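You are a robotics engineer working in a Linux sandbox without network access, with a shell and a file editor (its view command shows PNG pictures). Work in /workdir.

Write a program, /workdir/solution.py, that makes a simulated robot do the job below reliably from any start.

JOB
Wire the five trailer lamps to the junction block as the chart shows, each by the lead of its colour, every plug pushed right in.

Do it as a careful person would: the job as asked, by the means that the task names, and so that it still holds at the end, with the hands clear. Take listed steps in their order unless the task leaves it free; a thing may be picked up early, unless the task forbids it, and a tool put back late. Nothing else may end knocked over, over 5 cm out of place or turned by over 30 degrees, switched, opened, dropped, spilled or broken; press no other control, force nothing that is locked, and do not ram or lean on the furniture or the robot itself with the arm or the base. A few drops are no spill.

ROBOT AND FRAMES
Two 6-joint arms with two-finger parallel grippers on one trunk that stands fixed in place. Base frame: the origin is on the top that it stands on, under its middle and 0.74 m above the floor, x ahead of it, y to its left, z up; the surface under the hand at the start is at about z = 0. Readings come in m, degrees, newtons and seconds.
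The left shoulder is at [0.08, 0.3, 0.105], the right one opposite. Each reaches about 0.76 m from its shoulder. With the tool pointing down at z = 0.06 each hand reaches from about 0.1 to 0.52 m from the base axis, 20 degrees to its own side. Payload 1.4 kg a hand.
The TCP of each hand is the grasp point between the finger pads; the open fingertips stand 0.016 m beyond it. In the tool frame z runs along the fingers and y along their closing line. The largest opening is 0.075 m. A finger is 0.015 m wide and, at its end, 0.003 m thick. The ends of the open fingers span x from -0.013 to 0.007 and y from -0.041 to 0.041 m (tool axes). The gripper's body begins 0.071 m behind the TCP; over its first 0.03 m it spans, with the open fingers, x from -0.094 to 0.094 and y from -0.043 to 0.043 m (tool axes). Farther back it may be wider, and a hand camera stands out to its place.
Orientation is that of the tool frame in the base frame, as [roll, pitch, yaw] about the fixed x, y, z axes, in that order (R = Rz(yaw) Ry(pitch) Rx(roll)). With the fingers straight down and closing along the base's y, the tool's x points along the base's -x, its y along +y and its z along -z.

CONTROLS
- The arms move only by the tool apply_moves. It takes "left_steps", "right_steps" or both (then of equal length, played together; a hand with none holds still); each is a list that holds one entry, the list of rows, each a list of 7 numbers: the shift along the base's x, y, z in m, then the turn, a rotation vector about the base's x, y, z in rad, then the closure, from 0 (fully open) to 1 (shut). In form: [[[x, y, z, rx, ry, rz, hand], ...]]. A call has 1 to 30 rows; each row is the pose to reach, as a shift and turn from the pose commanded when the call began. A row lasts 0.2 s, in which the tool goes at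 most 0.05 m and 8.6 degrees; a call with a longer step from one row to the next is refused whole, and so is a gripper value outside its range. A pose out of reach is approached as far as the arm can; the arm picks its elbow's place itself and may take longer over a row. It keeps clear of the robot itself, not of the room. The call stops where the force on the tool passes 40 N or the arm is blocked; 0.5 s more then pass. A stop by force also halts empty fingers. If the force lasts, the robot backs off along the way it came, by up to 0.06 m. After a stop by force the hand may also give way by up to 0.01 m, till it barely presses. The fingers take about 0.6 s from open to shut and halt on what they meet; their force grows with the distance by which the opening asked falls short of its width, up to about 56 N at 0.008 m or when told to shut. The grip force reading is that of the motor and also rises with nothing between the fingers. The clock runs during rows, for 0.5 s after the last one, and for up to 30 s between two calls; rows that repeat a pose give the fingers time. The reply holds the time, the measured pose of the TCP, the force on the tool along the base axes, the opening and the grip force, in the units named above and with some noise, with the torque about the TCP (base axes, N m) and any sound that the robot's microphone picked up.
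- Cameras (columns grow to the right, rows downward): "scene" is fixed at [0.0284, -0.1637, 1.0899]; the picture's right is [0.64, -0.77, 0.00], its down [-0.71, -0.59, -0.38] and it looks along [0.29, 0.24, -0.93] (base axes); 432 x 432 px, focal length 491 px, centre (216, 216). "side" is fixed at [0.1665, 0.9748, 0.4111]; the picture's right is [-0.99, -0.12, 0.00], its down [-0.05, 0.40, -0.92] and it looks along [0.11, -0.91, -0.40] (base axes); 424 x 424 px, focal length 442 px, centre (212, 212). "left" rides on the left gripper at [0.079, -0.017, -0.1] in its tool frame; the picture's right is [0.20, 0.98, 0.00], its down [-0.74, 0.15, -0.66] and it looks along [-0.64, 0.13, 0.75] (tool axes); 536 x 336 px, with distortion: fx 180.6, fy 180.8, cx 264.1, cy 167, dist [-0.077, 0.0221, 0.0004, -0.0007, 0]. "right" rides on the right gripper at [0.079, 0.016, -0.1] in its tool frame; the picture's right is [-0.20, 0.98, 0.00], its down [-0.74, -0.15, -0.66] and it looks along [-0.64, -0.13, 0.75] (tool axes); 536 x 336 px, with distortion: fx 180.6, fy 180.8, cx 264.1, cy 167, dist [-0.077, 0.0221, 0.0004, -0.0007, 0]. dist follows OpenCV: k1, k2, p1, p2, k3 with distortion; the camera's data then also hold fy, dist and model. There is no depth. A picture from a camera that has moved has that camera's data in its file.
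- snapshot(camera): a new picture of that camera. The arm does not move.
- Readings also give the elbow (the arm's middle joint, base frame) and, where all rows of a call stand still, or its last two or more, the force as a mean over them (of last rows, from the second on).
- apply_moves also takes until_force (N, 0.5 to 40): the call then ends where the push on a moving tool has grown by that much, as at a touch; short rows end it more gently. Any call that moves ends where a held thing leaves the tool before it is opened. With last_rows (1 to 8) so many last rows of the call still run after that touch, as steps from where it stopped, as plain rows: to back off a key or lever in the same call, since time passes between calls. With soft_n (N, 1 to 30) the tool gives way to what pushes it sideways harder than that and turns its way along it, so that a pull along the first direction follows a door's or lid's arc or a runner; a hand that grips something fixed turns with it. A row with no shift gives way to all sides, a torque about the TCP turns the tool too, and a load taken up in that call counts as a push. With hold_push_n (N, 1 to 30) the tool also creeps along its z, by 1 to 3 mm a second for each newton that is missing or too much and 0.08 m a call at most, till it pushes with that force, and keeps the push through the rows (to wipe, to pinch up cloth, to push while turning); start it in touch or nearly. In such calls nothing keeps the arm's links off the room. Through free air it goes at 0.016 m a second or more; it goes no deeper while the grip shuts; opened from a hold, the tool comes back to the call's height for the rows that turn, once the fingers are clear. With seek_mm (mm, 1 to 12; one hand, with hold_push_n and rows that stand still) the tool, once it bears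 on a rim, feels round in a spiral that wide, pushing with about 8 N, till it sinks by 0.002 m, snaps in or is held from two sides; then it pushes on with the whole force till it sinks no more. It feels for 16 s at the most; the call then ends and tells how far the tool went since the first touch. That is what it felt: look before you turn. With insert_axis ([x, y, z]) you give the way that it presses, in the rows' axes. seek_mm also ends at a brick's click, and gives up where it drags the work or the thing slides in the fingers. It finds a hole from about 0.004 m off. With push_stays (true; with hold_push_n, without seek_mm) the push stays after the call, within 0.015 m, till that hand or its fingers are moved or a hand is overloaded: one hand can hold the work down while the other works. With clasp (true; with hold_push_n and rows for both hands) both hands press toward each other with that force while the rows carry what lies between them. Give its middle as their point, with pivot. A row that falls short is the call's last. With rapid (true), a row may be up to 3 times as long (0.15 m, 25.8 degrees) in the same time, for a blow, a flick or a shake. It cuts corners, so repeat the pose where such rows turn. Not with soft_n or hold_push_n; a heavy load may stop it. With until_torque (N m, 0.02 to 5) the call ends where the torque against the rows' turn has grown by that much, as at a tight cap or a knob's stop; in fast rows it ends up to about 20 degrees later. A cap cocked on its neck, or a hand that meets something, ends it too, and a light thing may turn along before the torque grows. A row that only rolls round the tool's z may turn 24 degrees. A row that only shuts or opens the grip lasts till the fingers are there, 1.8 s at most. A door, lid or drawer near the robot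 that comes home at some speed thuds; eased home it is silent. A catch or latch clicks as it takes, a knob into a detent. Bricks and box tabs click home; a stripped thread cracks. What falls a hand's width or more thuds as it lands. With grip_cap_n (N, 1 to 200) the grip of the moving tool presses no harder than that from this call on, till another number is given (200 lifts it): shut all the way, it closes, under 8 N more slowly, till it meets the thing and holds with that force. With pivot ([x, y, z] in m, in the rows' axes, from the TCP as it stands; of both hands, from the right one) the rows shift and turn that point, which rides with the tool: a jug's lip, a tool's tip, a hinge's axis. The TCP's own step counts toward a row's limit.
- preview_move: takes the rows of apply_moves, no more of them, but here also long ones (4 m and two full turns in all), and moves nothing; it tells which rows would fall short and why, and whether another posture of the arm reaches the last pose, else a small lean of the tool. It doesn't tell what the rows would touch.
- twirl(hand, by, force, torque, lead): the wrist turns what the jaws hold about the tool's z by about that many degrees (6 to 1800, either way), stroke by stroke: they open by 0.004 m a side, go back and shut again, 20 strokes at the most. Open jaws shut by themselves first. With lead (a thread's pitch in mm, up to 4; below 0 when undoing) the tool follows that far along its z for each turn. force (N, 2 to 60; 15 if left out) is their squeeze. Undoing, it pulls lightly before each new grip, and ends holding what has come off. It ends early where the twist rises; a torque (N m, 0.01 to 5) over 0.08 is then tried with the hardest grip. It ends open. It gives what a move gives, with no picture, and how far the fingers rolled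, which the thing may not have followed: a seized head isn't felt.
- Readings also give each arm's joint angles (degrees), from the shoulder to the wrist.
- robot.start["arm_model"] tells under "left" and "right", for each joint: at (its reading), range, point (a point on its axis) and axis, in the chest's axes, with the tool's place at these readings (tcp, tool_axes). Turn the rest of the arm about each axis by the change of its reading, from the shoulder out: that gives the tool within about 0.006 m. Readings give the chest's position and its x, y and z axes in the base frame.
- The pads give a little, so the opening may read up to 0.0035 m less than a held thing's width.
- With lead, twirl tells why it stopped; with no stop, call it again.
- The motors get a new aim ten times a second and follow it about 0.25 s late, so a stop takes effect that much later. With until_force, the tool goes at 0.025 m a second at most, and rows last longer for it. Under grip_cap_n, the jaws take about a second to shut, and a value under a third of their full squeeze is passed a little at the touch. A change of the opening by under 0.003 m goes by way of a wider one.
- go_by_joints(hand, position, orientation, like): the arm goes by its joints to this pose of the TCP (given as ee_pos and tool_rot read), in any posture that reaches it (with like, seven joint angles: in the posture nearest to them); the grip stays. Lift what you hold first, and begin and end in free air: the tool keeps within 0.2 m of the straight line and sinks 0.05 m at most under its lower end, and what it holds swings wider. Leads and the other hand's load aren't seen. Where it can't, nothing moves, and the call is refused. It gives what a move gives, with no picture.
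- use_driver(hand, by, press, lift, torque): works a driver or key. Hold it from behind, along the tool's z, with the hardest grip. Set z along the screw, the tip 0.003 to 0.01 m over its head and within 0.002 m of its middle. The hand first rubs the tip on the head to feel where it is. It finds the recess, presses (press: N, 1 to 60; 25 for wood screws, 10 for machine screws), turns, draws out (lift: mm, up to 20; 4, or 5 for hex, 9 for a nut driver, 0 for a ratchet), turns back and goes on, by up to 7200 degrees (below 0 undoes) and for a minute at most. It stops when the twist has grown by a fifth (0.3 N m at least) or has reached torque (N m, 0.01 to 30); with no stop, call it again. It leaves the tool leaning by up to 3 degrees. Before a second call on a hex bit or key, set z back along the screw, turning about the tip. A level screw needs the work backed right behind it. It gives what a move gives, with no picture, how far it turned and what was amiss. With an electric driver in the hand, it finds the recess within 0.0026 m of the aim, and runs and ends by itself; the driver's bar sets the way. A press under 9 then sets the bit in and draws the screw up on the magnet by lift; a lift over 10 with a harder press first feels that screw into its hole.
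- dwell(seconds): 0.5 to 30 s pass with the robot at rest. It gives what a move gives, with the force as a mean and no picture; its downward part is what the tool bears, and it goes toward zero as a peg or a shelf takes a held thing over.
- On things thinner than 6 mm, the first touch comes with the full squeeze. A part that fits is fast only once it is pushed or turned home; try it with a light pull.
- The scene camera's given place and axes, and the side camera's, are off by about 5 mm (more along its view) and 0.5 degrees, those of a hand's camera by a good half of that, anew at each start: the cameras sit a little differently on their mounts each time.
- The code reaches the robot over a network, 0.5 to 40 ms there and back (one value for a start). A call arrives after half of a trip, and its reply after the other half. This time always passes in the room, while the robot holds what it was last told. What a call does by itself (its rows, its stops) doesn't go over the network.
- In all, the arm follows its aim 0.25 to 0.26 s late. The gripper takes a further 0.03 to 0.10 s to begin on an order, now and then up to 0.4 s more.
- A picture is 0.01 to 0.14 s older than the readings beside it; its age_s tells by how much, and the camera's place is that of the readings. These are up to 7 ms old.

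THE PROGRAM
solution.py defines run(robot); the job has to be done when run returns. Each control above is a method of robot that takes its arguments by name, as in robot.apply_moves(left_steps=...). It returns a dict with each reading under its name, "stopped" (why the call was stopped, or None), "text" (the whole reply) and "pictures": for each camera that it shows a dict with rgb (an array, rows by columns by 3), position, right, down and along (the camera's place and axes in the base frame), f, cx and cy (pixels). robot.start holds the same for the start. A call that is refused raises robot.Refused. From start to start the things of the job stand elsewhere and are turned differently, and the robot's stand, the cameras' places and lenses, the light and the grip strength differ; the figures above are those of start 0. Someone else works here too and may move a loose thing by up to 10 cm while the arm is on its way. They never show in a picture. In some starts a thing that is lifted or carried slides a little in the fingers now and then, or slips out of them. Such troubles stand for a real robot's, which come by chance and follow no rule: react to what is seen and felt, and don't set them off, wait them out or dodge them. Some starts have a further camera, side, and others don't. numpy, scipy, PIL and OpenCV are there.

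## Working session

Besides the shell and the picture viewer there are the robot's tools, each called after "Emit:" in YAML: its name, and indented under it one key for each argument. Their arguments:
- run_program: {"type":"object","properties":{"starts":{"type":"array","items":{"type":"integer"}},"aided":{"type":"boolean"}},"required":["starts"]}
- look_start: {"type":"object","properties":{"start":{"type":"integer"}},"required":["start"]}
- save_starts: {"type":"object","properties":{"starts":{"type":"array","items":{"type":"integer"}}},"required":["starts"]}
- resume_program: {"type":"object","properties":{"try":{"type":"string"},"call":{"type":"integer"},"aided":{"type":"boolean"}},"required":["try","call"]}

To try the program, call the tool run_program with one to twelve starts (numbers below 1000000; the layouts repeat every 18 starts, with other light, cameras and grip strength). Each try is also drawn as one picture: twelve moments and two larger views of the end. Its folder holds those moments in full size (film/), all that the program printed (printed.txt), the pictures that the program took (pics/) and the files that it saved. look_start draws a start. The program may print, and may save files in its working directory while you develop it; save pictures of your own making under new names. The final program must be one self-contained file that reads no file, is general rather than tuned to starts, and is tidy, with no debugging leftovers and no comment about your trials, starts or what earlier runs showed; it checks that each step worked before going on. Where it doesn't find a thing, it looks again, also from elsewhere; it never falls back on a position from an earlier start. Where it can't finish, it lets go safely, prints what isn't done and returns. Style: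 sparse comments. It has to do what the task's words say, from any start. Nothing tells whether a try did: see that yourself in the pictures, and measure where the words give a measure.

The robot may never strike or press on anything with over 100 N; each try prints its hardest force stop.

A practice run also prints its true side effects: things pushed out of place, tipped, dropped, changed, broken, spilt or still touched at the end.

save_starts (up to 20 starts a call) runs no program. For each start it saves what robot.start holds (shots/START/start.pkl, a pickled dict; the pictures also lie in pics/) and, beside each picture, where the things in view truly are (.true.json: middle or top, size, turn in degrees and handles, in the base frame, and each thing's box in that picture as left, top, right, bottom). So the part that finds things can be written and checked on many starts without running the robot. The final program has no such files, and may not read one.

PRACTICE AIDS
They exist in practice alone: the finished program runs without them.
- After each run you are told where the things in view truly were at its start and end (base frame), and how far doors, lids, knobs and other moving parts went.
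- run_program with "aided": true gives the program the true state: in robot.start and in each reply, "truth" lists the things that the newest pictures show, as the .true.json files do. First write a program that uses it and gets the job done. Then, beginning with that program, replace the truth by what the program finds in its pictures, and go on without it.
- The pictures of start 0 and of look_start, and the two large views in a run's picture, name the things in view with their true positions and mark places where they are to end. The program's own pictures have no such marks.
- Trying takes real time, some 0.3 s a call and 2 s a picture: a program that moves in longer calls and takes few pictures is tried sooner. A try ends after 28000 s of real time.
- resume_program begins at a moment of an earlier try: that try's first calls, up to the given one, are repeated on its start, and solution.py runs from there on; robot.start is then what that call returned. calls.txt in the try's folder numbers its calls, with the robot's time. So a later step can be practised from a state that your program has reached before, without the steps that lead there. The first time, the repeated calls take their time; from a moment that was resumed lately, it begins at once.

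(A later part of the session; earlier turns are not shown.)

```bash
cd /workdir && cat src/a_base.py src/b_view.py src/c_board.py
```

```text
import itertools

import cv2
import numpy as np
from scipy import ndimage
from scipy.spatial.transform import Rotation

HANDS = ("left", "right")
COLOURS = ("yellow", "white", "brown", "green", "blue")
X, Y, Z = np.eye(3)
DOWN = np.diag([-1.0, 1.0, -1.0])

# Plug, measured along its axis from the barrel's front face.
PIN, BARREL, BOOT = 0.0085, 0.0286, 0.0395
RADIUS = 0.0065
LEAD_RADIUS, LEAD_LENGTH = 0.0023, 0.55

# Sockets along the board, from the middle of the junction block; all lie in one upright plane.
SOCKETS = {
    "left tail": 0.3126, "left side": 0.1855,
    "1": 0.08, "2": 0.04, "3": 0.0, "4": -0.04, "5": -0.08,
    "plate": -0.1853, "right side": -0.3055, "right tail": -0.4320,
}
SOCKET_Z = 0.035
# Housings: socket at the middle, width, depth, height, colour of the lens.
HOUSINGS = (
    ("left tail", 0.120, 0.100, 0.072, "red"), ("left side", 0.076, 0.050, 0.072, "orange"),
    ("3", 0.222, 0.085, 0.060, None), ("plate", 0.072, 0.055, 0.072, None),
    ("right side", 0.076, 0.050, 0.072, "orange"), ("right tail", 0.120, 0.100, 0.072, "red"),
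)

# A finger in the tool frame: z, x of its flared edge, thickness. Its straight edge is at x = 0.007.
FINGER = np.array([(0.016, -0.0035, 0.0015), (0.010, -0.0102, 0.0028), (0.001, -0.0174, 0.0043),
                   (-0.013, -0.0263, 0.0067), (-0.030, -0.0376, 0.0137), (-0.047, -0.094, 0.024),
                   (-0.062, -0.094, 0.030)])
PALM = np.array(list(itertools.product((-0.085, 0.012), (-0.05, 0.05), (-0.062, -0.1))))
# Where the axis of a held plug crosses the pads, and how far behind the barrel's front that is.
PAD = np.array([0.001, 0.0, 0.010])
HOLD = 0.021
# The fingers lean this far toward the pin, so that they clear the housings when the plug is home.
LEAN = 35


def unit(v):
    v = np.asarray(v, float)
    return v / (np.linalg.norm(v, axis=-1, keepdims=True) + 1e-12)


def turn(vec):
    return Rotation.from_rotvec(vec).as_matrix()


def turn_of(mat):
    return Rotation.from_matrix(mat).as_rotvec()


def about(axis, degrees):
    return turn(axis * np.radians(degrees))


def heading(v):
    return float(np.degrees(np.arctan2(v[1], v[0])))


def toward(degrees):
    return np.array([np.cos(np.radians(degrees)), np.sin(np.radians(degrees)), 0.0])


def wrap(degrees):
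    return (degrees + 180) % 360 - 180


def ramp(v, low, high):
    return np.clip((v - low) / (high - low), 0, 1)


def attitude(yaw, lean, roll=0.0):
    """Tool axes: the camera looks toward yaw, the fingers lean that way and roll about it."""
    return about(Z, yaw) @ about(X, roll) @ about(Y, -lean) @ DOWN


def angles(R):
    """Yaw, lean and roll of these tool axes."""
    yaw, roll, lean = Rotation.from_matrix(R @ DOWN).as_euler("ZXY", degrees=True)
    return np.array([yaw, -lean, roll])


def apart(a, b):
    """Distance across the table."""
    return np.linalg.norm((np.asarray(a) - b)[..., :2], axis=-1)


def grid(origin, across, down, columns, rows):
    return (np.asarray(origin, float) + np.arange(columns)[None, :, None] * np.asarray(across)
            + np.arange(rows)[:, None, None] * np.asarray(down))


def solve(residual, x, steps, rounds=6, soft=2.0):
    """Gauss-Newton; residual(x) gives the measured terms (robustly weighted) and the prior terms."""
    x = np.array(x, float)
    for _ in range(rounds):
        data, prior = residual(x)
        r = np.r_[data, prior]
        jac = np.stack([(np.concatenate(residual(x + d)) - r) / d.sum() for d in np.diag(steps)], 1)
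        w = np.r_[1 / (1 + (data / soft) ** 2), np.ones(len(prior))]
        x -= np.linalg.solve(jac.T @ (jac * w[:, None]), jac.T @ (w * r))
    return x


class View:
    """A picture with its camera."""

    def __init__(self, picture):
        self.rgb = np.asarray(picture["rgb"], np.float32)
        self.p = np.array(picture["position"], float)
        u, _, vt = np.linalg.svd(np.array([picture[k] for k in ("right", "down", "along")], float).T)
        self.R = u @ vt
        self.K = np.array([[picture["f"], 0, picture["cx"] - 0.5],
                           [0, picture.get("fy", picture["f"]), picture["cy"] - 0.5], [0, 0, 1.0]])
        self.dist = np.array(picture.get("dist", np.zeros(5)), float)
        self.own = np.zeros(self.rgb.shape[:2], np.float32)
        self.tone = self.rgb / self.table_colour()
        self.grey = self.tone.mean(2).astype(np.float32)
        self._masks = None

    def project(self, points, p=None, R=None):
        q = (np.asarray(points, float) - (self.p if p is None else p)) @ (self.R if R is None else R)
        depth = np.maximum(q[..., 2], 1e-4)
        x, y = q[..., 0] / depth, q[..., 1] / depth
        r = np.minimum(x * x + y * y, 6)
        k1, k2, p1, p2, k3 = self.dist
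        f = 1 + r * (k1 + r * (k2 + r * k3))
        u = x * f + 2 * p1 * x * y + p2 * (r + 2 * x * x)
        v = y * f + p1 * (r + 2 * y * y) + 2 * p2 * x * y
        return np.stack([self.K[0, 0] * u + self.K[0, 2], self.K[1, 1] * v + self.K[1, 2]], -1)

    def rays(self, uv):
        flat = cv2.undistortPointsIter(np.asarray(uv, float).reshape(-1, 1, 2), self.K, self.dist,
                                       None, None, (3, 30, 1e-8))[:, 0]
        return unit(np.c_[flat, np.ones(len(flat))] @ self.R.T)

    def inside(self, uv, margin=1):
        rows, columns = self.own.shape
        return ((uv[..., 0] >= margin) & (uv[..., 0] < columns - margin)
                & (uv[..., 1] >= margin) & (uv[..., 1] < rows - margin))

    def visible(self, uv):
        return self.inside(uv) & (self.sample(self.own, uv) < 0.3)

    @staticmethod
    def sample(image, uv, mode=cv2.INTER_LINEAR):
        uv = np.clip(uv, -10, 2000).astype(np.float32)
        if uv.ndim == 2:
            return cv2.remap(image, uv[None, :, 0], uv[None, :, 1], mode)[0]
        return cv2.remap(image, uv[..., 0], uv[..., 1], mode)

    def table_colour(self):
        uv = self.project(grid([0.0, -0.55, 0], 0.005 * X, 0.005 * Y, 90, 220))
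        pixels = self.sample(self.rgb, uv)[self.inside(uv)] + 1
        for some in (pixels, self.rgb[::3, ::3].reshape(-1, 3) + 1):
            red, blue = np.log(some[:, 0] / some[:, 1]), np.log(some[:, 2] / some[:, 1])
            tan = (red > 0.02) & (red < 0.3) & (blue < -0.08) & (blue > -0.45) & (some[:, 1] > 90)
            if tan.sum() > 100:
                return np.median(some[tan], 0)
        return np.median(some, 0)

    def mask(self, colour):
        """How much each pixel looks like that colour, from 0 to 1."""
        if self._masks is None:
            tone = cv2.GaussianBlur(self.tone, (0, 0), 0.6)
            light = np.maximum(tone[..., 1], 0.2)
            red = tone[..., 0] - tone[..., 1]
            blue = tone[..., 2] - tone[..., 1] - 0.1 * ramp(light, 1.0, 0.3)
            r, b = red / light, blue / light
            self._masks = {
                "yellow": ramp(b, -0.14, -0.34) * ramp(r, 0.3, 0.2) * ramp(r, -0.16, -0.06),
                "green": ramp(r, -0.1, -0.3) * ramp(b, 0.08, -0.02),
                "blue": ramp(b, 0.26, 0.5) * ramp(r, -0.04, -0.14),
                "brown": ramp(r, 0.11, 0.23) * ramp(r, 0.65, 0.5) * ramp(b, -0.42, -0.3) * ramp(b, 0.16, 0.06),
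                "white": (ramp(blue, 0.04, 0.11) * ramp(b, 0.36, 0.27) * ramp(light, 0.55, 0.85)
                          * ramp(np.abs(r + 0.05), 0.2, 0.14)),
                "red": ramp(r, 0.9, 1.3) * ramp(b, -0.1, 0.05) * ramp(red, 0.25, 0.4),
                "orange": ramp(r, 0.3, 0.45) * ramp(b, -0.2, -0.35) * ramp(red, 0.25, 0.35),
            }
            self._masks["white"] *= 1 - ramp(ndimage.maximum_filter(b, 5), 0.36, 0.46) * ramp(light, 1.2, 1.0)
        return self._masks[colour].astype(np.float32)

    def clutter(self, but):
        return np.max([self.mask(colour) for colour in COLOURS if colour != but], 0)

    def hide(self, points):
        uv = np.round(self.project(points) * 8).astype(np.int32)
        cv2.fillConvexPoly(self.own, cv2.convexHull(uv), 1.0, cv2.LINE_8, 3)

    def hide_ball(self, centre, radius):
        across = unit(np.cross(centre - self.p, self.R[:, 1]))
        rim = centre + radius * np.array([turn(unit(centre - self.p) * a) @ across for a in np.arange(12) * np.pi / 6])
        if (unit(rim - self.p) @ self.R[:, 2]).min() > 0.15:
            self.hide(rim)

    def hide_gripper(self, tcp, tool, width):
        for side in (-1, 1):
            rings = [[(x, side * (width / 2 + y), z) for x, y in ((flare, 0), (0.007, 0), (0.007, thick), (flare, thick / 2))]
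                     for z, flare, thick in FINGER]
            for a, b in zip(rings, rings[1:]):
                self.hide(tcp + np.array(a + b) @ tool.T)
        self.hide(tcp + PALM @ tool.T)
        self.own = cv2.dilate(self.own, np.ones((3, 3), np.uint8))

    def edges(self, signal, uv, normal, reach, weight=None):
        """Where the signal drops most along each normal: the pixels, the drops and the weights just inside."""
        steps = np.arange(-reach - 2, reach + 2.01, 0.5)
        line = uv[:, None] + steps[None, :, None] * normal[:, None]
        sideways = normal[:, None, ::-1] * [0.6, -0.6]
        profile = sum(self.sample(signal, line + k * sideways, cv2.INTER_CUBIC) for k in (-1, 0, 1)) / 3
        drop = -2 * ndimage.gaussian_filter1d(profile, 1.3, axis=1, order=1, mode="nearest")
        inner = np.ones_like(drop) if weight is None else self.sample(weight, line - 1.5 * normal[:, None])
        merit = drop * (0.25 + inner) * np.exp(-0.5 * (steps / reach) ** 2)
        n, k = np.arange(len(uv)), 3 + np.argmax(merit[:, 3:-3], 1)
        for _ in range(2):
            k = k + np.argmax(drop[n[:, None], k[:, None] + [-1, 0, 1]], 1) - 1
        a, b, c = drop[n, k - 1], drop[n, k], drop[n, k + 1]
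        offset = steps[k] + 0.5 * np.clip(0.5 * (c - a) / np.maximum(2 * b - a - c, 1e-6), -1, 1)
        return uv + offset[:, None] * normal, b * self.inside(uv, 3), inner[n, k]


def peak(score):
    """Sub-pixel row and column of the highest inner value, or None if it lies on the border."""
    i, j = np.unravel_index(np.argmax(score), score.shape)
    if not (0 < i < score.shape[0] - 1 and 0 < j < score.shape[1] - 1):
        return None
    top = 2 * score[i, j] + 1e-9
    return (i + 0.5 * (score[i + 1, j] - score[i - 1, j]) / (top - score[i + 1, j] - score[i - 1, j]),
            j + 0.5 * (score[i, j + 1] - score[i, j - 1]) / (top - score[i, j + 1] - score[i, j - 1]))


class Board:
    """The row of lamps and the block: x runs into the sockets, y to the left."""

    PIXEL = 0.0005
    RING = np.exp(-((np.hypot(*np.mgrid[-18:19, -18:19]) * PIXEL - 0.0056) / 0.0014) ** 2).astype(np.float32)

    def __init__(self, origin, yaw):
        self.origin, self.yaw = np.array(origin, float), yaw
        self.labels, self.sharpness = {}, {}
        self.filled = {}

    @property
    def R(self):
        return about(Z, self.yaw)

    def world(self, local):
        return self.origin + np.asarray(local, float) @ self.R.T

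    def local(self, points):
        return (np.asarray(points, float) - self.origin) @ self.R

    def socket(self, name):
        return self.world([0, SOCKETS[name], SOCKET_Z])

    @classmethod
    def from_lenses(cls, views):
        """Coarse place from the red and orange lenses, or None."""
        step, best = 0.004, (0, None)
        for yaw in range(-12, 13, 2):
            points = grid([0.2, -0.8, 0.069], step * Y, step * X, 400, 130) @ about(Z, yaw).T
            total = 0
            for colour in ("red", "orange"):
                seen = sum(v.sample(v.mask(colour), v.project(points)) for v in views)
                seen = np.minimum(seen, 1.5).astype(np.float32)
                for name, width, depth, _, lens in HOUSINGS:
                    if lens == colour:
                        mean = cv2.blur(seen, (round((width - 0.008) / step), round((depth - 0.008) / step)))
                        total = total + np.roll(mean, (-round(depth / 2 / step), -round(SOCKETS[name] / step)), (0, 1))
            at = np.unravel_index(np.argmax(total), total.shape)
            if total[at] - 0.01 * abs(yaw) > best[0]:
                best = (total[at] - 0.01 * abs(yaw), cls(points[at] * [1, 1, 0], yaw))
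        return best[1] if best[0] > 1.2 else None

    def face(self, view, y, z, columns, rows, pose=()):
        """The front plane round (y, z) as a flat grey picture, and which of it can be seen."""
        corner = [0, y + (columns - 1) / 2 * self.PIXEL, z + (rows - 1) / 2 * self.PIXEL]
        uv = view.project(self.world(grid(corner, -self.PIXEL * Y, -self.PIXEL * Z, columns, rows)), *pose)
        return view.sample(view.grey, uv, cv2.INTER_CUBIC), view.visible(uv)

    def match(self, view, pose, y, z, patch, reach):
        """Pixel at which a patch of the front plane shows, or None."""
        rows, columns = patch.shape
        image, seen = self.face(view, y, z, columns + 2 * reach, rows + 2 * reach, pose)
        seen = ndimage.minimum_filter(seen, 5)[reach:-reach, reach:-reach]
        if seen.mean() < (0.75 if patch is self.RING else 0.35) or patch[seen].std() < 0.5 * patch.std():
            return None
        score = np.nan_to_num(cv2.matchTemplate(image, patch, cv2.TM_CCOEFF_NORMED, mask=seen.astype(np.uint8)))
        at = peak(score)
        if at is None or score.max() < (0.62 if patch is self.RING else 0.8):
            return None
        point = self.world([0, y - (at[1] - reach) * self.PIXEL, z - (at[0] - reach) * self.PIXEL])
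        return view.project(point, *pose)

    def candidates(self, view):
        """Pixels that look like a socket's ring or a known label: {feature: (place, pixels, evidence)}."""
        image, seen = self.face(view, -0.06, SOCKET_Z, 1800, 200)
        found = {}
        for key, (y, z, patch) in [("ring", (0, 0, self.RING))] + list(self.labels.items()):
            middle = round((0.39 - y) / self.PIXEL)
            low, high = (0, 1800) if key == "ring" else (max(middle - 90, 0), min(middle + 90, 1800))
            if seen[:, low:high].mean() < 0.1:
                continue
            score = cv2.matchTemplate(image[:, low:high], patch, cv2.TM_CCOEFF_NORMED)
            floor = 0.55 if key == "ring" else 0.75
            i, j = np.nonzero((score == ndimage.maximum_filter(score, 13)) & (score > floor))
            rows, columns = i + patch.shape[0] // 2, j + low + patch.shape[1] // 2
            keep = seen[rows, columns]
            if not keep.any():
                continue
            local = np.c_[0 * rows, -0.06 + (899.5 - columns) * self.PIXEL, SOCKET_Z + (99.5 - rows) * self.PIXEL]
            hits = view.project(self.world(local[keep])), score[i, j][keep] - floor
            if key == "ring":
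                found.update({name: (self.socket(name), hits[0], 2 + 16 * hits[1]) for name in SOCKETS})
            else:
                found[key] = (self.world([0, y, z]), hits[0], 1 + 12 * hits[1])
        return found

    def locate(self, view, pivot, close=False):
        """Corrects the view's camera pose against the board. Gives the features used, if any."""
        sigma = np.repeat((0.006, 0.0012) if close else (0.035, 0.009), 3)
        p0, R0 = view.p.copy(), view.R.copy()

        def pose(x):
            tilt = turn(x[:3] * sigma[:3])
            return pivot + tilt @ (p0 - pivot) + x[3:] * sigma[3:], tilt @ R0

        x = np.zeros(6) if close else self.search(view, pose)
        if x is None:
            return []
        features = {name: (y, SOCKET_Z, self.RING) for name, y in SOCKETS.items() if name not in self.filled}
        features.update(self.labels)
        for reach in (9, 5):
            hits = {k: self.match(view, pose(x), *v, reach) for k, v in features.items()}
            keys = [k for k in hits if hits[k] is not None]
            if not keys:
                return []
            places = np.array([self.world([0, *features[k][:2]]) for k in keys])
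            pixels = np.array([hits[k] for k in keys])
            x = solve(lambda x: ((view.project(places, *pose(x)) - pixels).ravel() / 0.3, x), x, [0.01] * 6, 4)
        view.p, view.R = pose(x)
        return [k for k, miss in zip(keys, np.linalg.norm(view.project(places) - pixels, axis=1)) if miss < 1.0]

    def search(self, view, pose):
        found = [v for k, v in self.candidates(view).items() if k not in self.filled]
        if not found:
            return None
        places = np.array([v[0] for v in found])
        base = view.project(places)
        jac = np.stack([(view.project(places, *pose(d)) - base) / 0.1 for d in 0.1 * np.eye(6)], -1)
        pairs = [(n, uv - base[n], gain) for n, v in enumerate(found) for uv, gain in zip(*v[1:])]
        owner, shift, gain = (np.array(column) for column in zip(*pairs))
        return self.associate(jac[owner], shift, gain, owner)

    @staticmethod
    def associate(jac, shift, gain, owner):
        """The pose change that best explains the candidates, grown greedily from each likely one."""
        def fits(x, cov):
            spread = jac @ cov @ jac.transpose(0, 2, 1) + 1.5 ** 2 * np.eye(2)
            miss = shift - jac @ x
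            inverse = np.linalg.inv(spread)
            return np.einsum("ni,nij,nj->n", miss, inverse, miss), miss, inverse

        first = fits(np.zeros(6), np.eye(6))[0]
        best = (0, None)
        for seed in np.argsort(first / 2 - gain)[:25]:
            x, cov, total, n = np.zeros(6), np.eye(6), 0, seed
            free = np.ones(len(owner), bool)
            cost, miss, inverse = fits(x, cov)
            while free[n] and cost[n] < 14:
                total += gain[n] - cost[n] / 2
                kalman = cov @ jac[n].T @ inverse[n]
                x, cov = x + kalman @ miss[n], cov - kalman @ jac[n] @ cov
                free &= owner != owner[n]
                cost, miss, inverse = fits(x, cov)
                n = np.argmax(np.where(free & (cost < 14), gain - cost / 2, -99))
                if gain[n] < cost[n] / 2:
                    break
            if total > best[0]:
                best = (total, x)
        return best[1]

    def learn_labels(self, view, rings):
        """Keeps the print over these rings as patches, to steer by once plugs hide the rings."""
        for name in rings:
            for offset in (0.0,) if name.isdigit() else (-0.02, 0.0, 0.02):
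                y, z = SOCKETS[name] + offset, SOCKET_Z + (0.018 if name.isdigit() else 0.014)
                ray = self.world([0, y, z]) - view.p
                sharpness = (ray @ self.R[:, 0]) / (ray @ ray)
                image, seen = self.face(view, y, z, 41, 35 if name.isdigit() else 27)
                if seen.all() and image.std() > 0.05 and sharpness > self.sharpness.get((name, offset), 2.0):
                    self.sharpness[name, offset] = sharpness
                    self.labels[name, offset] = (y, z, image)
```

```bash
cd /workdir && cat src/d_plug.py src/e_arm.py
```

```text
# Weights on red, green and blue that are high on a lead of that colour and low beside it.
SIGNAL = {"yellow": (0.2, 1.8, -2.0), "green": (-2.5, 2.5, 0.0), "blue": (-1.2, 0.0, 1.2),
          "brown": (5.5, -4.0, -1.5), "white": (0.0, -0.8, 1.8)}


class Plug:
    """front: middle of the barrel's front face; axis: the way that the pin points."""

    def __init__(self, colour, front, axis, score=0.0):
        self.colour, self.front, self.axis, self.score = colour, np.array(front, float), unit(axis), score
        self.view = None

    def at(self, behind):
        return self.front - np.multiply.outer(behind, self.axis)

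    @property
    def middle(self):
        return self.at(BARREL / 2)

    def moved(self, shift, R):
        return Plug(self.colour, shift + R @ self.front, R @ self.axis, self.score)

    def outline(self, eye, from_behind):
        """Points on the outline as seen from eye, and a way out of the plug at each."""
        off = eye - self.front
        off = off - (off @ self.axis) * self.axis
        near, side = unit(off), unit(np.cross(self.axis, off))
        edge = np.arccos(min(RADIUS / (np.linalg.norm(off) + 1e-9), 0.9))
        far = 0.0 if from_behind else np.pi
        front = far + np.radians([-66, -48, -30, -12, 12, 30, 48, 66] if from_behind else [-70, -55, -40, 40, 55, 70])
        rear = np.pi - far + np.radians([-72, -58, 58, 72])
        stations = np.linspace(0.002, BARREL - 0.002, 7)
        boot = np.array([0.55, 0.75, 0.93])
        behind = np.r_[0 * front, 0 * rear + BARREL - 0.0005, stations, stations, np.tile(BARREL + boot * (BOOT - BARREL), 2)]
        radius = np.r_[np.full(len(front) + len(rear) + 14, RADIUS), np.tile(0.0047 - 0.0018 * boot, 2)]
        angle = np.r_[front, rear, np.repeat([edge, -edge], 7), np.repeat([edge, -edge], 3)]
        out = np.outer(np.cos(angle), near) + np.outer(np.sin(angle), side)
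        points = self.at(behind) + radius[:, None] * out
        along = np.tile(self.axis, (len(angle), 1))
        ends = len(front) + len(rear)
        along[:ends] = np.cross(self.axis, out[:ends])
        out[:len(front)] += self.axis
        out[len(front):ends] -= self.axis
        normal = unit(np.cross(along, points - eye))
        return points, normal * np.sign(np.sum(normal * out, 1))[:, None]


def fit_plug(view, make, count, reaches=(4, 2.5, 1.5)):
    """Fits the plug's outline; make(x) gives the plug for count numbers that are each about 0 +- 1."""
    x = np.zeros(count)
    first = make(x)
    from_behind = (view.p - first.middle) @ first.axis < 0

    def residual(x):
        uv = view.project(make(x).outline(view.p, from_behind)[0])
        return np.sum((uv - pixels) * normal, 1) * sure / 0.5, x

    signal = (view.tone @ np.array(SIGNAL[first.colour])).astype(np.float32)
    for reach in reaches:
        points, out = make(x).outline(view.p, from_behind)
        uv = view.project(points)
        normal = unit(view.project(points + 0.0005 * out) - uv)
        pixels, drop, own = view.edges(signal, uv, normal, reach, view.mask(first.colour))
        sure = ramp(drop, 0.015, 0.12) * (0.4 + 0.6 * own)
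        x = solve(residual, x, [0.01] * count, 3, soft=reach)
    plug = make(x)
    miss = residual(x)[0] * 0.5 / np.maximum(sure, 1e-6)
    plug.score = float(np.mean(np.minimum(2 * sure, 1) * (np.abs(miss) < 0.9)))
    return plug


def on_table(view, guess, height=0.002, reaches=(4, 2.5, 1.5)):
    """Refines a plug that lies at about the guessed height."""
    ray = guess.middle - view.p
    ray = ray / max(-ray[2], 0.01)
    size = 4 * np.linalg.norm(guess.middle - view.p) / view.K[0, 0]

    def make(x):
        axis = about(Z, 10 * x[2]) @ guess.axis * [1, 1, 0] + 0.05 * x[4] * Z
        middle = guess.middle + 2 * size * np.array([x[0], x[1], 0]) + height * x[3] * ray
        return Plug(guess.colour, middle + unit(axis) * BARREL / 2, axis)

    return fit_plug(view, make, 5, reaches)


def likeness(view, plugs):
    """How well each plug's shape matches its colour's mask: a filled barrel, a bare rim, a lead behind."""
    front = np.array([p.front for p in plugs])[:, None]
    axis = np.array([p.axis for p in plugs])[:, None]
    ray = unit(front - axis * BARREL / 2 - view.p)
    side = unit(np.cross(axis, ray))
    slant = np.abs(np.sum(axis * ray, -1, keepdims=True))
    bulge = RADIUS * np.minimum(slant / np.sqrt(1.001 - slant ** 2), 3)

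    def shown(behind, across, swell=0):
        behind, across = (np.array(v, float)[None, :, None] for v in zip(*itertools.product(behind, across)))
        uv = view.project(front - axis * (behind + swell * bulge) + side * across)
        return view.sample(view.mask(plugs[0].colour), uv), view.visible(uv)

    def mean(value, seen):
        return (value * seen).sum(1) / np.maximum(seen.sum(1), 1)

    body, body_seen = shown(np.linspace(0.003, 0.026, 6), (-0.004, 0, 0.004))
    rim = mean(*shown((0.004, 0.014, 0.024), (-0.012, 0.012)))
    ahead = mean(*shown((-0.006, -0.012, -0.018), (-0.003, 0, 0.003), -1))
    neck = mean(*shown((0.040, 0.048), (-0.008, 0.008), 1))
    lead, lead_seen = shown((0.034, 0.040, 0.047, 0.054), (-0.002, 0, 0.002))
    lead = mean(lead.reshape(-1, 4, 3).max(2), lead_seen[:, 1::3])
    fill = mean(body, body_seen) * ramp(body_seen.mean(1), 0.3, 0.8)
    return fill * (0.65 + 0.35 * np.minimum(lead / np.maximum(0.8 * fill, 0.1), 1)) - 0.8 * rim - 0.6 * ahead - 0.4 * neck


def find_plugs(view, colour, plausible, middle=(0.27, 0.0), span=(0.27, 0.68)):
    """The plugs of that colour that lie on the table in this picture, likeliest first."""
    step = 0.002
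    points = grid([middle[0] - span[0], middle[1] - span[1], RADIUS], step * Y, step * X,
                  round(2 * span[1] / step), round(2 * span[0] / step))
    uv = view.project(points)
    distance = np.linalg.norm(points - view.p, axis=-1)
    mask = view.sample(view.mask(colour), uv) * view.visible(uv)
    blob = cv2.GaussianBlur(mask, (0, 0), 2.2) - 0.7 * cv2.GaussianBlur(mask, (0, 0), 8)
    tops = ((blob == ndimage.maximum_filter(blob, 9)) & (blob > 0.22)
            & (distance < 0.0034 * view.K[0, 0]) & (view.p[2] > 0.22 * distance))
    spots = (spot for spot in points[tops][np.argsort(-blob[tops])] if plausible(spot, colour))
    found = []
    for spot in itertools.islice(spots, 7):
        guesses = [Plug(colour, spot + toward(a) * (BARREL / 2 + slide), toward(a))
                   for a in range(0, 360, 12) for slide in (-0.008, -0.004, 0, 0.004, 0.008)]
        scores = likeness(view, guesses)
        if scores.max() < 0.2:
            continue
        plug = on_table(view, guesses[np.argmax(scores)])
        plug.score = float(likeness(view, [plug])[0] * (0.5 + 0.5 * plug.score))
        plug.view = view
        if plug.score > 0.25:
            found.append(plug)
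    found.sort(key=lambda p: -p.score)
    return [p for n, p in enumerate(found) if all(apart(p.middle, q.middle) > 0.02 for q in found[:n])]


def trace(view, plug, length=0.3, step=0.005):
    """Points along the lead behind this plug, as far as it shows."""
    turns = np.arange(-40, 41, 4)
    point, way = plug.at(BOOT) - 0.003 * Z, heading(-plug.axis)
    line, lost = [], 0
    while len(line) * step < length and lost < 7:
        ahead = point + np.array([toward(way + t) for t in turns])[:, None] * np.arange(1, 6)[:, None] * step
        uv = view.project(ahead)
        support = (view.sample(view.mask(plug.colour), uv) * view.visible(uv)).mean(1) * (1 - (turns / 90) ** 2)
        lost = 0 if support.max() > 0.15 else lost + 1
        way += 0 if lost else turns[np.argmax(support)]
        point = point + step * toward(way)
        line.append(point)
    return np.array(line[:len(line) - lost]).reshape(-1, 3)


def on_lead(view, colour, point, axis, reach):
    """The nearby stretch of that lead: a point on it, its direction and how well it shows."""
    offsets, turns = np.arange(-reach, reach + 1e-4, 0.0007), np.arange(-30, 31, 5)
    ways = np.array([about(Z, t) @ axis for t in turns])
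    centres = point + np.outer(offsets, np.cross(Z, axis))
    line = centres[:, None, None] + ways[None, :, None] * np.linspace(-0.012, 0.012, 9)[:, None]
    shown = view.sample(view.mask(colour), view.project(line.reshape(-1, 9, 3))).mean(1).reshape(len(offsets), -1)
    merit = ndimage.gaussian_filter(shown, (2.5, 0.7)) * (1 - 0.3 * (offsets / reach) ** 2)[:, None]
    i, j = np.unravel_index(np.argmax(merit), merit.shape)
    return centres[i], ways[j], shown[i, j]


def room(view, colour, point, axis, radius):
    """How far from this point of a lead the next thing lies, on its right and on its left."""
    offsets = np.arange(radius + 0.001, 0.025, 0.001)
    free = []
    for side in (-1, 1):
        uv = view.project(grid(point - 0.007 * axis - (radius - LEAD_RADIUS) * Z + side * offsets[0] * np.cross(Z, axis),
                               0.002 * axis, side * 0.001 * np.cross(Z, axis), 7, len(offsets)))
        own = view.sample(view.mask(colour), uv) * (offsets > radius + 0.006)[:, None]
        taken = np.sort(np.maximum(view.sample(view.clutter(colour), uv), own), 1)[:, -2] > 0.4
        free.append(offsets[np.argmax(taken)] if taken.any() else 0.025)
    return np.array(free)


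SIDE = {"left": 1, "right": -1}
UPPER_ARM, FOREARM = 0.264, 0.2522
# N m for each radian that a joint is held off its aim, from the shoulder to the wrist.
STIFFNESS = (300, 300, 300, 12, 12, 12)
# Balls (x, y, z, radius) that fill a finger, y from its pad, and the rest of the hand.
FINGER_BALLS = np.array([(0.005, 0.001, 0.014, 0.002), (-0.004, 0.001, 0.014, 0.002), (-0.017, 0.001, -0.002, 0.002),
                         (0.005, 0.003, -0.002, 0.002), (-0.027, 0.002, -0.018, 0.003), (0.003, 0.005, -0.018, 0.004),
                         (-0.036, 0.005, -0.032, 0.006), (0.001, 0.008, -0.032, 0.007), (-0.003, 0.011, -0.047, 0.011),
                         (-0.035, 0.011, -0.05, 0.011), (-0.072, 0.01, -0.058, 0.018)])
HAND_BALLS = np.array([(-0.055, 0, -0.09, 0.042), (-0.005, 0, -0.09, 0.035), (0.045, 0, -0.11, 0.02),
                       (0.085, 0, -0.107, 0.027), (-0.044, 0, -0.15, 0.042)])


def shoulder_of(hand):
    return np.array([0.06, 0.3 * SIDE[hand], 0.105])


class Posture:
    """The joints of an arm whose tool is at p, R; spare is how many degrees the tightest of them has left."""

    def __init__(self, hand, p, R):
        self.p, self.R = p, R
        base = shoulder_of(hand)
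        centre = p - 0.044 * R[:, 0] - 0.1662 * R[:, 2]
        out = unit((centre - base) * [1, 1, 0])
        across = np.array([-out[1], out[0], 0.0])
        sideways = R[:, 2] @ across
        link = unit(R[:, 2] - sideways * across)
        wrist, shoulder = centre - 0.074 * link, base + 0.02 * out
        r, h = (wrist - shoulder) @ out, wrist[2] - shoulder[2]
        cosine = (r * r + h * h - UPPER_ARM ** 2 - FOREARM ** 2) / (2 * UPPER_ARM * FOREARM)
        bend = np.arccos(np.clip(cosine, -1, 1))
        rise = np.arctan2(r, h) - np.arctan2(FOREARM * np.sin(bend), UPPER_ARM + FOREARM * np.cos(bend))
        pitch = np.degrees(np.arctan2(link @ out, link[2]) % (2 * np.pi) - rise - bend) - 13.75
        pivot = link[2] * out - (link @ out) * Z
        self.twist = np.degrees(np.arctan2(-(R[:, 1] @ pivot), R[:, 0] @ pivot))
        self.spare = min(88 - abs(pitch), 118 - abs(self.twist), 80 - np.degrees(np.arcsin(abs(sideways))),
                         150 - np.degrees(bend), (0.95 - cosine) * 100, 70 + np.degrees(rise), 125 - abs(heading(out)))
        elbow = shoulder + UPPER_ARM * (np.sin(rise) * out + np.cos(rise) * Z)
        self.points = np.array([base, shoulder, elbow, wrist, centre, centre])
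        self.axes = np.array([Z, across, across, across, pivot, R[:, 2]])

    def strained(self, force, at):
        """The pose to command, so that the soft joints press with this force while the tool stays put."""
        p, R = self.p, self.R
        for point, axis, stiffness in reversed(list(zip(self.points, self.axes, STIFFNESS))):
            give = turn(axis * (axis @ np.cross(at - point, force)) / stiffness)
            p, R = point + give @ (p - point), give @ R
        return p, R

    def hand_balls(self, opening):
        finger = FINGER_BALLS + [0, opening / 2, 0, 0]
        balls = np.r_[finger, finger * [1, -1, 1, 1], HAND_BALLS]
        return np.c_[self.p + balls[:, :3] @ self.R.T, balls[:, 3]]

    def link_balls(self):
        """Balls that fill the links; the first seven are the upper arm."""
        shoulder, elbow, wrist, centre = self.points[1:5]
        line = np.r_[np.linspace(shoulder, elbow, 7), np.linspace(elbow, wrist, 7)[1:], [centre]]
        return np.c_[line, np.r_[np.full(6, 0.038), 0.055, 0.06, 0.055, np.full(3, 0.042), 0.055, 0.055]]


def finger_outline(width):
    """Points on the outline of the open fingers as the hand's camera sees it, and a point inside for each."""
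    z = np.r_[np.arange(0.010, -0.015, -0.003), -0.018, -0.022, -0.026]
    flare, thick = (np.interp(-z, -FINGER[:, 0], FINGER[:, k]) for k in (1, 2))
    ridge, flank = np.c_[0 * z + 0.007, width / 2 + thick, z], np.c_[flare, 0 * z + width / 2, z]
    tip = np.tile([0.0062, width / 2 + 0.0013, 0.0142], (3, 1))
    points = np.r_[ridge, flank, tip]
    along = np.r_[np.gradient(ridge, axis=0), np.gradient(flank, axis=0), 0 * tip + Y]
    inner = np.r_[flank, ridge, tip - [0.004, 0, 0.008]]
    return [np.r_[a, a * [1, -1, 1]] for a in (points, unit(along), inner)]


class Arm:
    """One arm: its readings, its camera and its moves."""

    def __init__(self, robot, name):
        self.robot, self.name = robot, name
        self.take(robot.start)
        self.opening = self.width
        view = View(robot.start["pictures"][name])
        self.eye = (view.p - self.p) @ self.R, self.R.T @ view.R
        self.mount = np.zeros(3)
        self.fixes = []

    def take(self, reply):
        self.p = np.array(reply[self.name + "_ee_pos"], float)
        self.R = Rotation.from_euler("xyz", reply[self.name + "_tool_rot"], degrees=True).as_matrix()
        self.width = reply[self.name + "_width"]
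        self.force = np.array(reply[self.name + "_ft_force"], float)
        self.reply = reply

    def look(self):
        view = View(self.robot.snapshot(camera=self.name)["pictures"][self.name])
        self.R = view.R @ self.eye[1].T
        self.p = view.p - self.R @ self.eye[0]
        view.p = view.p + self.R @ self.mount
        view.hide_gripper(self.p, self.R, self.width)
        return view

    def pose_in(self, view):
        """The tool's pose that goes with this view's camera pose."""
        R = view.R @ self.eye[1].T
        return view.p - R @ (self.eye[0] + self.mount), R

    def calibrate(self, views):
        """Finds how the camera sits on its mount, from the outline of the fully open fingers."""
        points, along, inner = finger_outline(0.075)

        def shown(spots, x):
            return views[0].project(spots, self.eye[0] + 0.003 * x, self.eye[1])

        brightest = np.max([view.grey for view in views], 0)
        x = np.zeros(3)
        for reach in (7, 4, 2, 2):
            uv = shown(points, x)
            normal = unit(shown(points + 0.0005 * along, x) - uv)[:, ::-1] * [1, -1]
            normal *= np.sign(np.sum(normal * (uv - shown(inner, x)), 1))[:, None]
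            pixels, drop, _ = views[0].edges(-brightest, uv, normal, reach)
            sure = ramp(drop, 0.04, 0.15) / 0.4
            x = solve(lambda x: (np.sum((shown(points, x) - pixels) * normal, 1) * sure, x), x, [0.01] * 3, 4, reach)
        dbg("mount", self.name, 3 * x, np.median(np.abs(np.sum((shown(points, x) - pixels) * normal, 1))), int((sure > 1).sum()))
        self.mount = 0.003 * x

    def fix(self, p):
        """Shift and tilt from the read pose to the true one, as last measured nearest to p."""
        if not self.fixes:
            return np.zeros(3), np.eye(3)
        return min(reversed(self.fixes), key=lambda f: max(np.linalg.norm(f[0] - p), 0.04))[1:]

    def as_read(self, p, R):
        shift, tilt = self.fix(p)
        return p - shift, tilt.T @ R

    def play(self, poses, opening=None, origin=None, **options):
        """One call through these poses, reckoned from origin or the measured pose. Tells whether it ran to its end."""
        self.opening = self.opening if opening is None else opening
        closure = float(np.clip(1 - self.opening / 0.075, 0, 1))
        p0, R0 = origin or (self.p, self.R)
        rows = [[*map(float, p - p0), *map(float, turn_of(R @ R0.T)), closure] for p, R in poses]
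        self.take(self.robot.apply_moves(**{self.name + "_steps": [rows]}, **options))
        return not self.reply["stopped"]

    def path(self, stations, step=0.04):
        """Poses from here through these stations; the hand turns the way round that the wrist allows."""
        ends = []
        for p, R in [(self.p, self.R), *stations]:
            bearing, turned = heading(p - shoulder_of(self.name)), angles(R)
            ends.append(np.r_[p, bearing + wrap(turned[0] - bearing), turned[1:]])
        poses = []
        for start, change in zip(ends, np.diff(ends, axis=0)):
            count = int(np.ceil(np.hypot(np.linalg.norm(change[:3]) / step, np.linalg.norm(change[3:]) / 7) + 1e-9))
            poses += [(v[:3], attitude(*v[3:])) for v in start + np.outer(np.arange(1, count + 1) / count, change)]
        return poses

    def go(self, *stations, step=0.04, opening=None, settle=0, **options):
        """Moves through these stations. Tells whether the tool got to the last one."""
        poses, origin = self.path(stations, step), (self.p, self.R)
        while poses:
            count = 1
            while count < min(len(poses), 28) and np.linalg.norm(turn_of(poses[count][1] @ origin[1].T)) < 1.9:
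                count += 1
            part, poses = poses[:count], poses[count:]
            if not self.play(part + part[-1:] * (0 if poses else settle), opening, origin, **options):
                return False
            origin = part[-1]
            if np.linalg.norm(self.p - origin[0]) > 0.025 or np.linalg.norm(turn_of(self.R @ origin[1].T)) > 0.15:
                return False
        return True

    def shift(self, by, **options):
        return self.go((self.p + by, self.R), **options)

    def grip(self, opening):
        return self.play([(self.p, self.R)] * 2, opening)

    def touch_down(self, p, R):
        """Lowers the hand to p and on, until the fingertips touch."""
        for _ in range(2):
            self.go((p, R), (p - 0.014 * Z, R), step=0.0045, until_force=6)
            if self.p[2] < p[2] + 0.007:
                break
```

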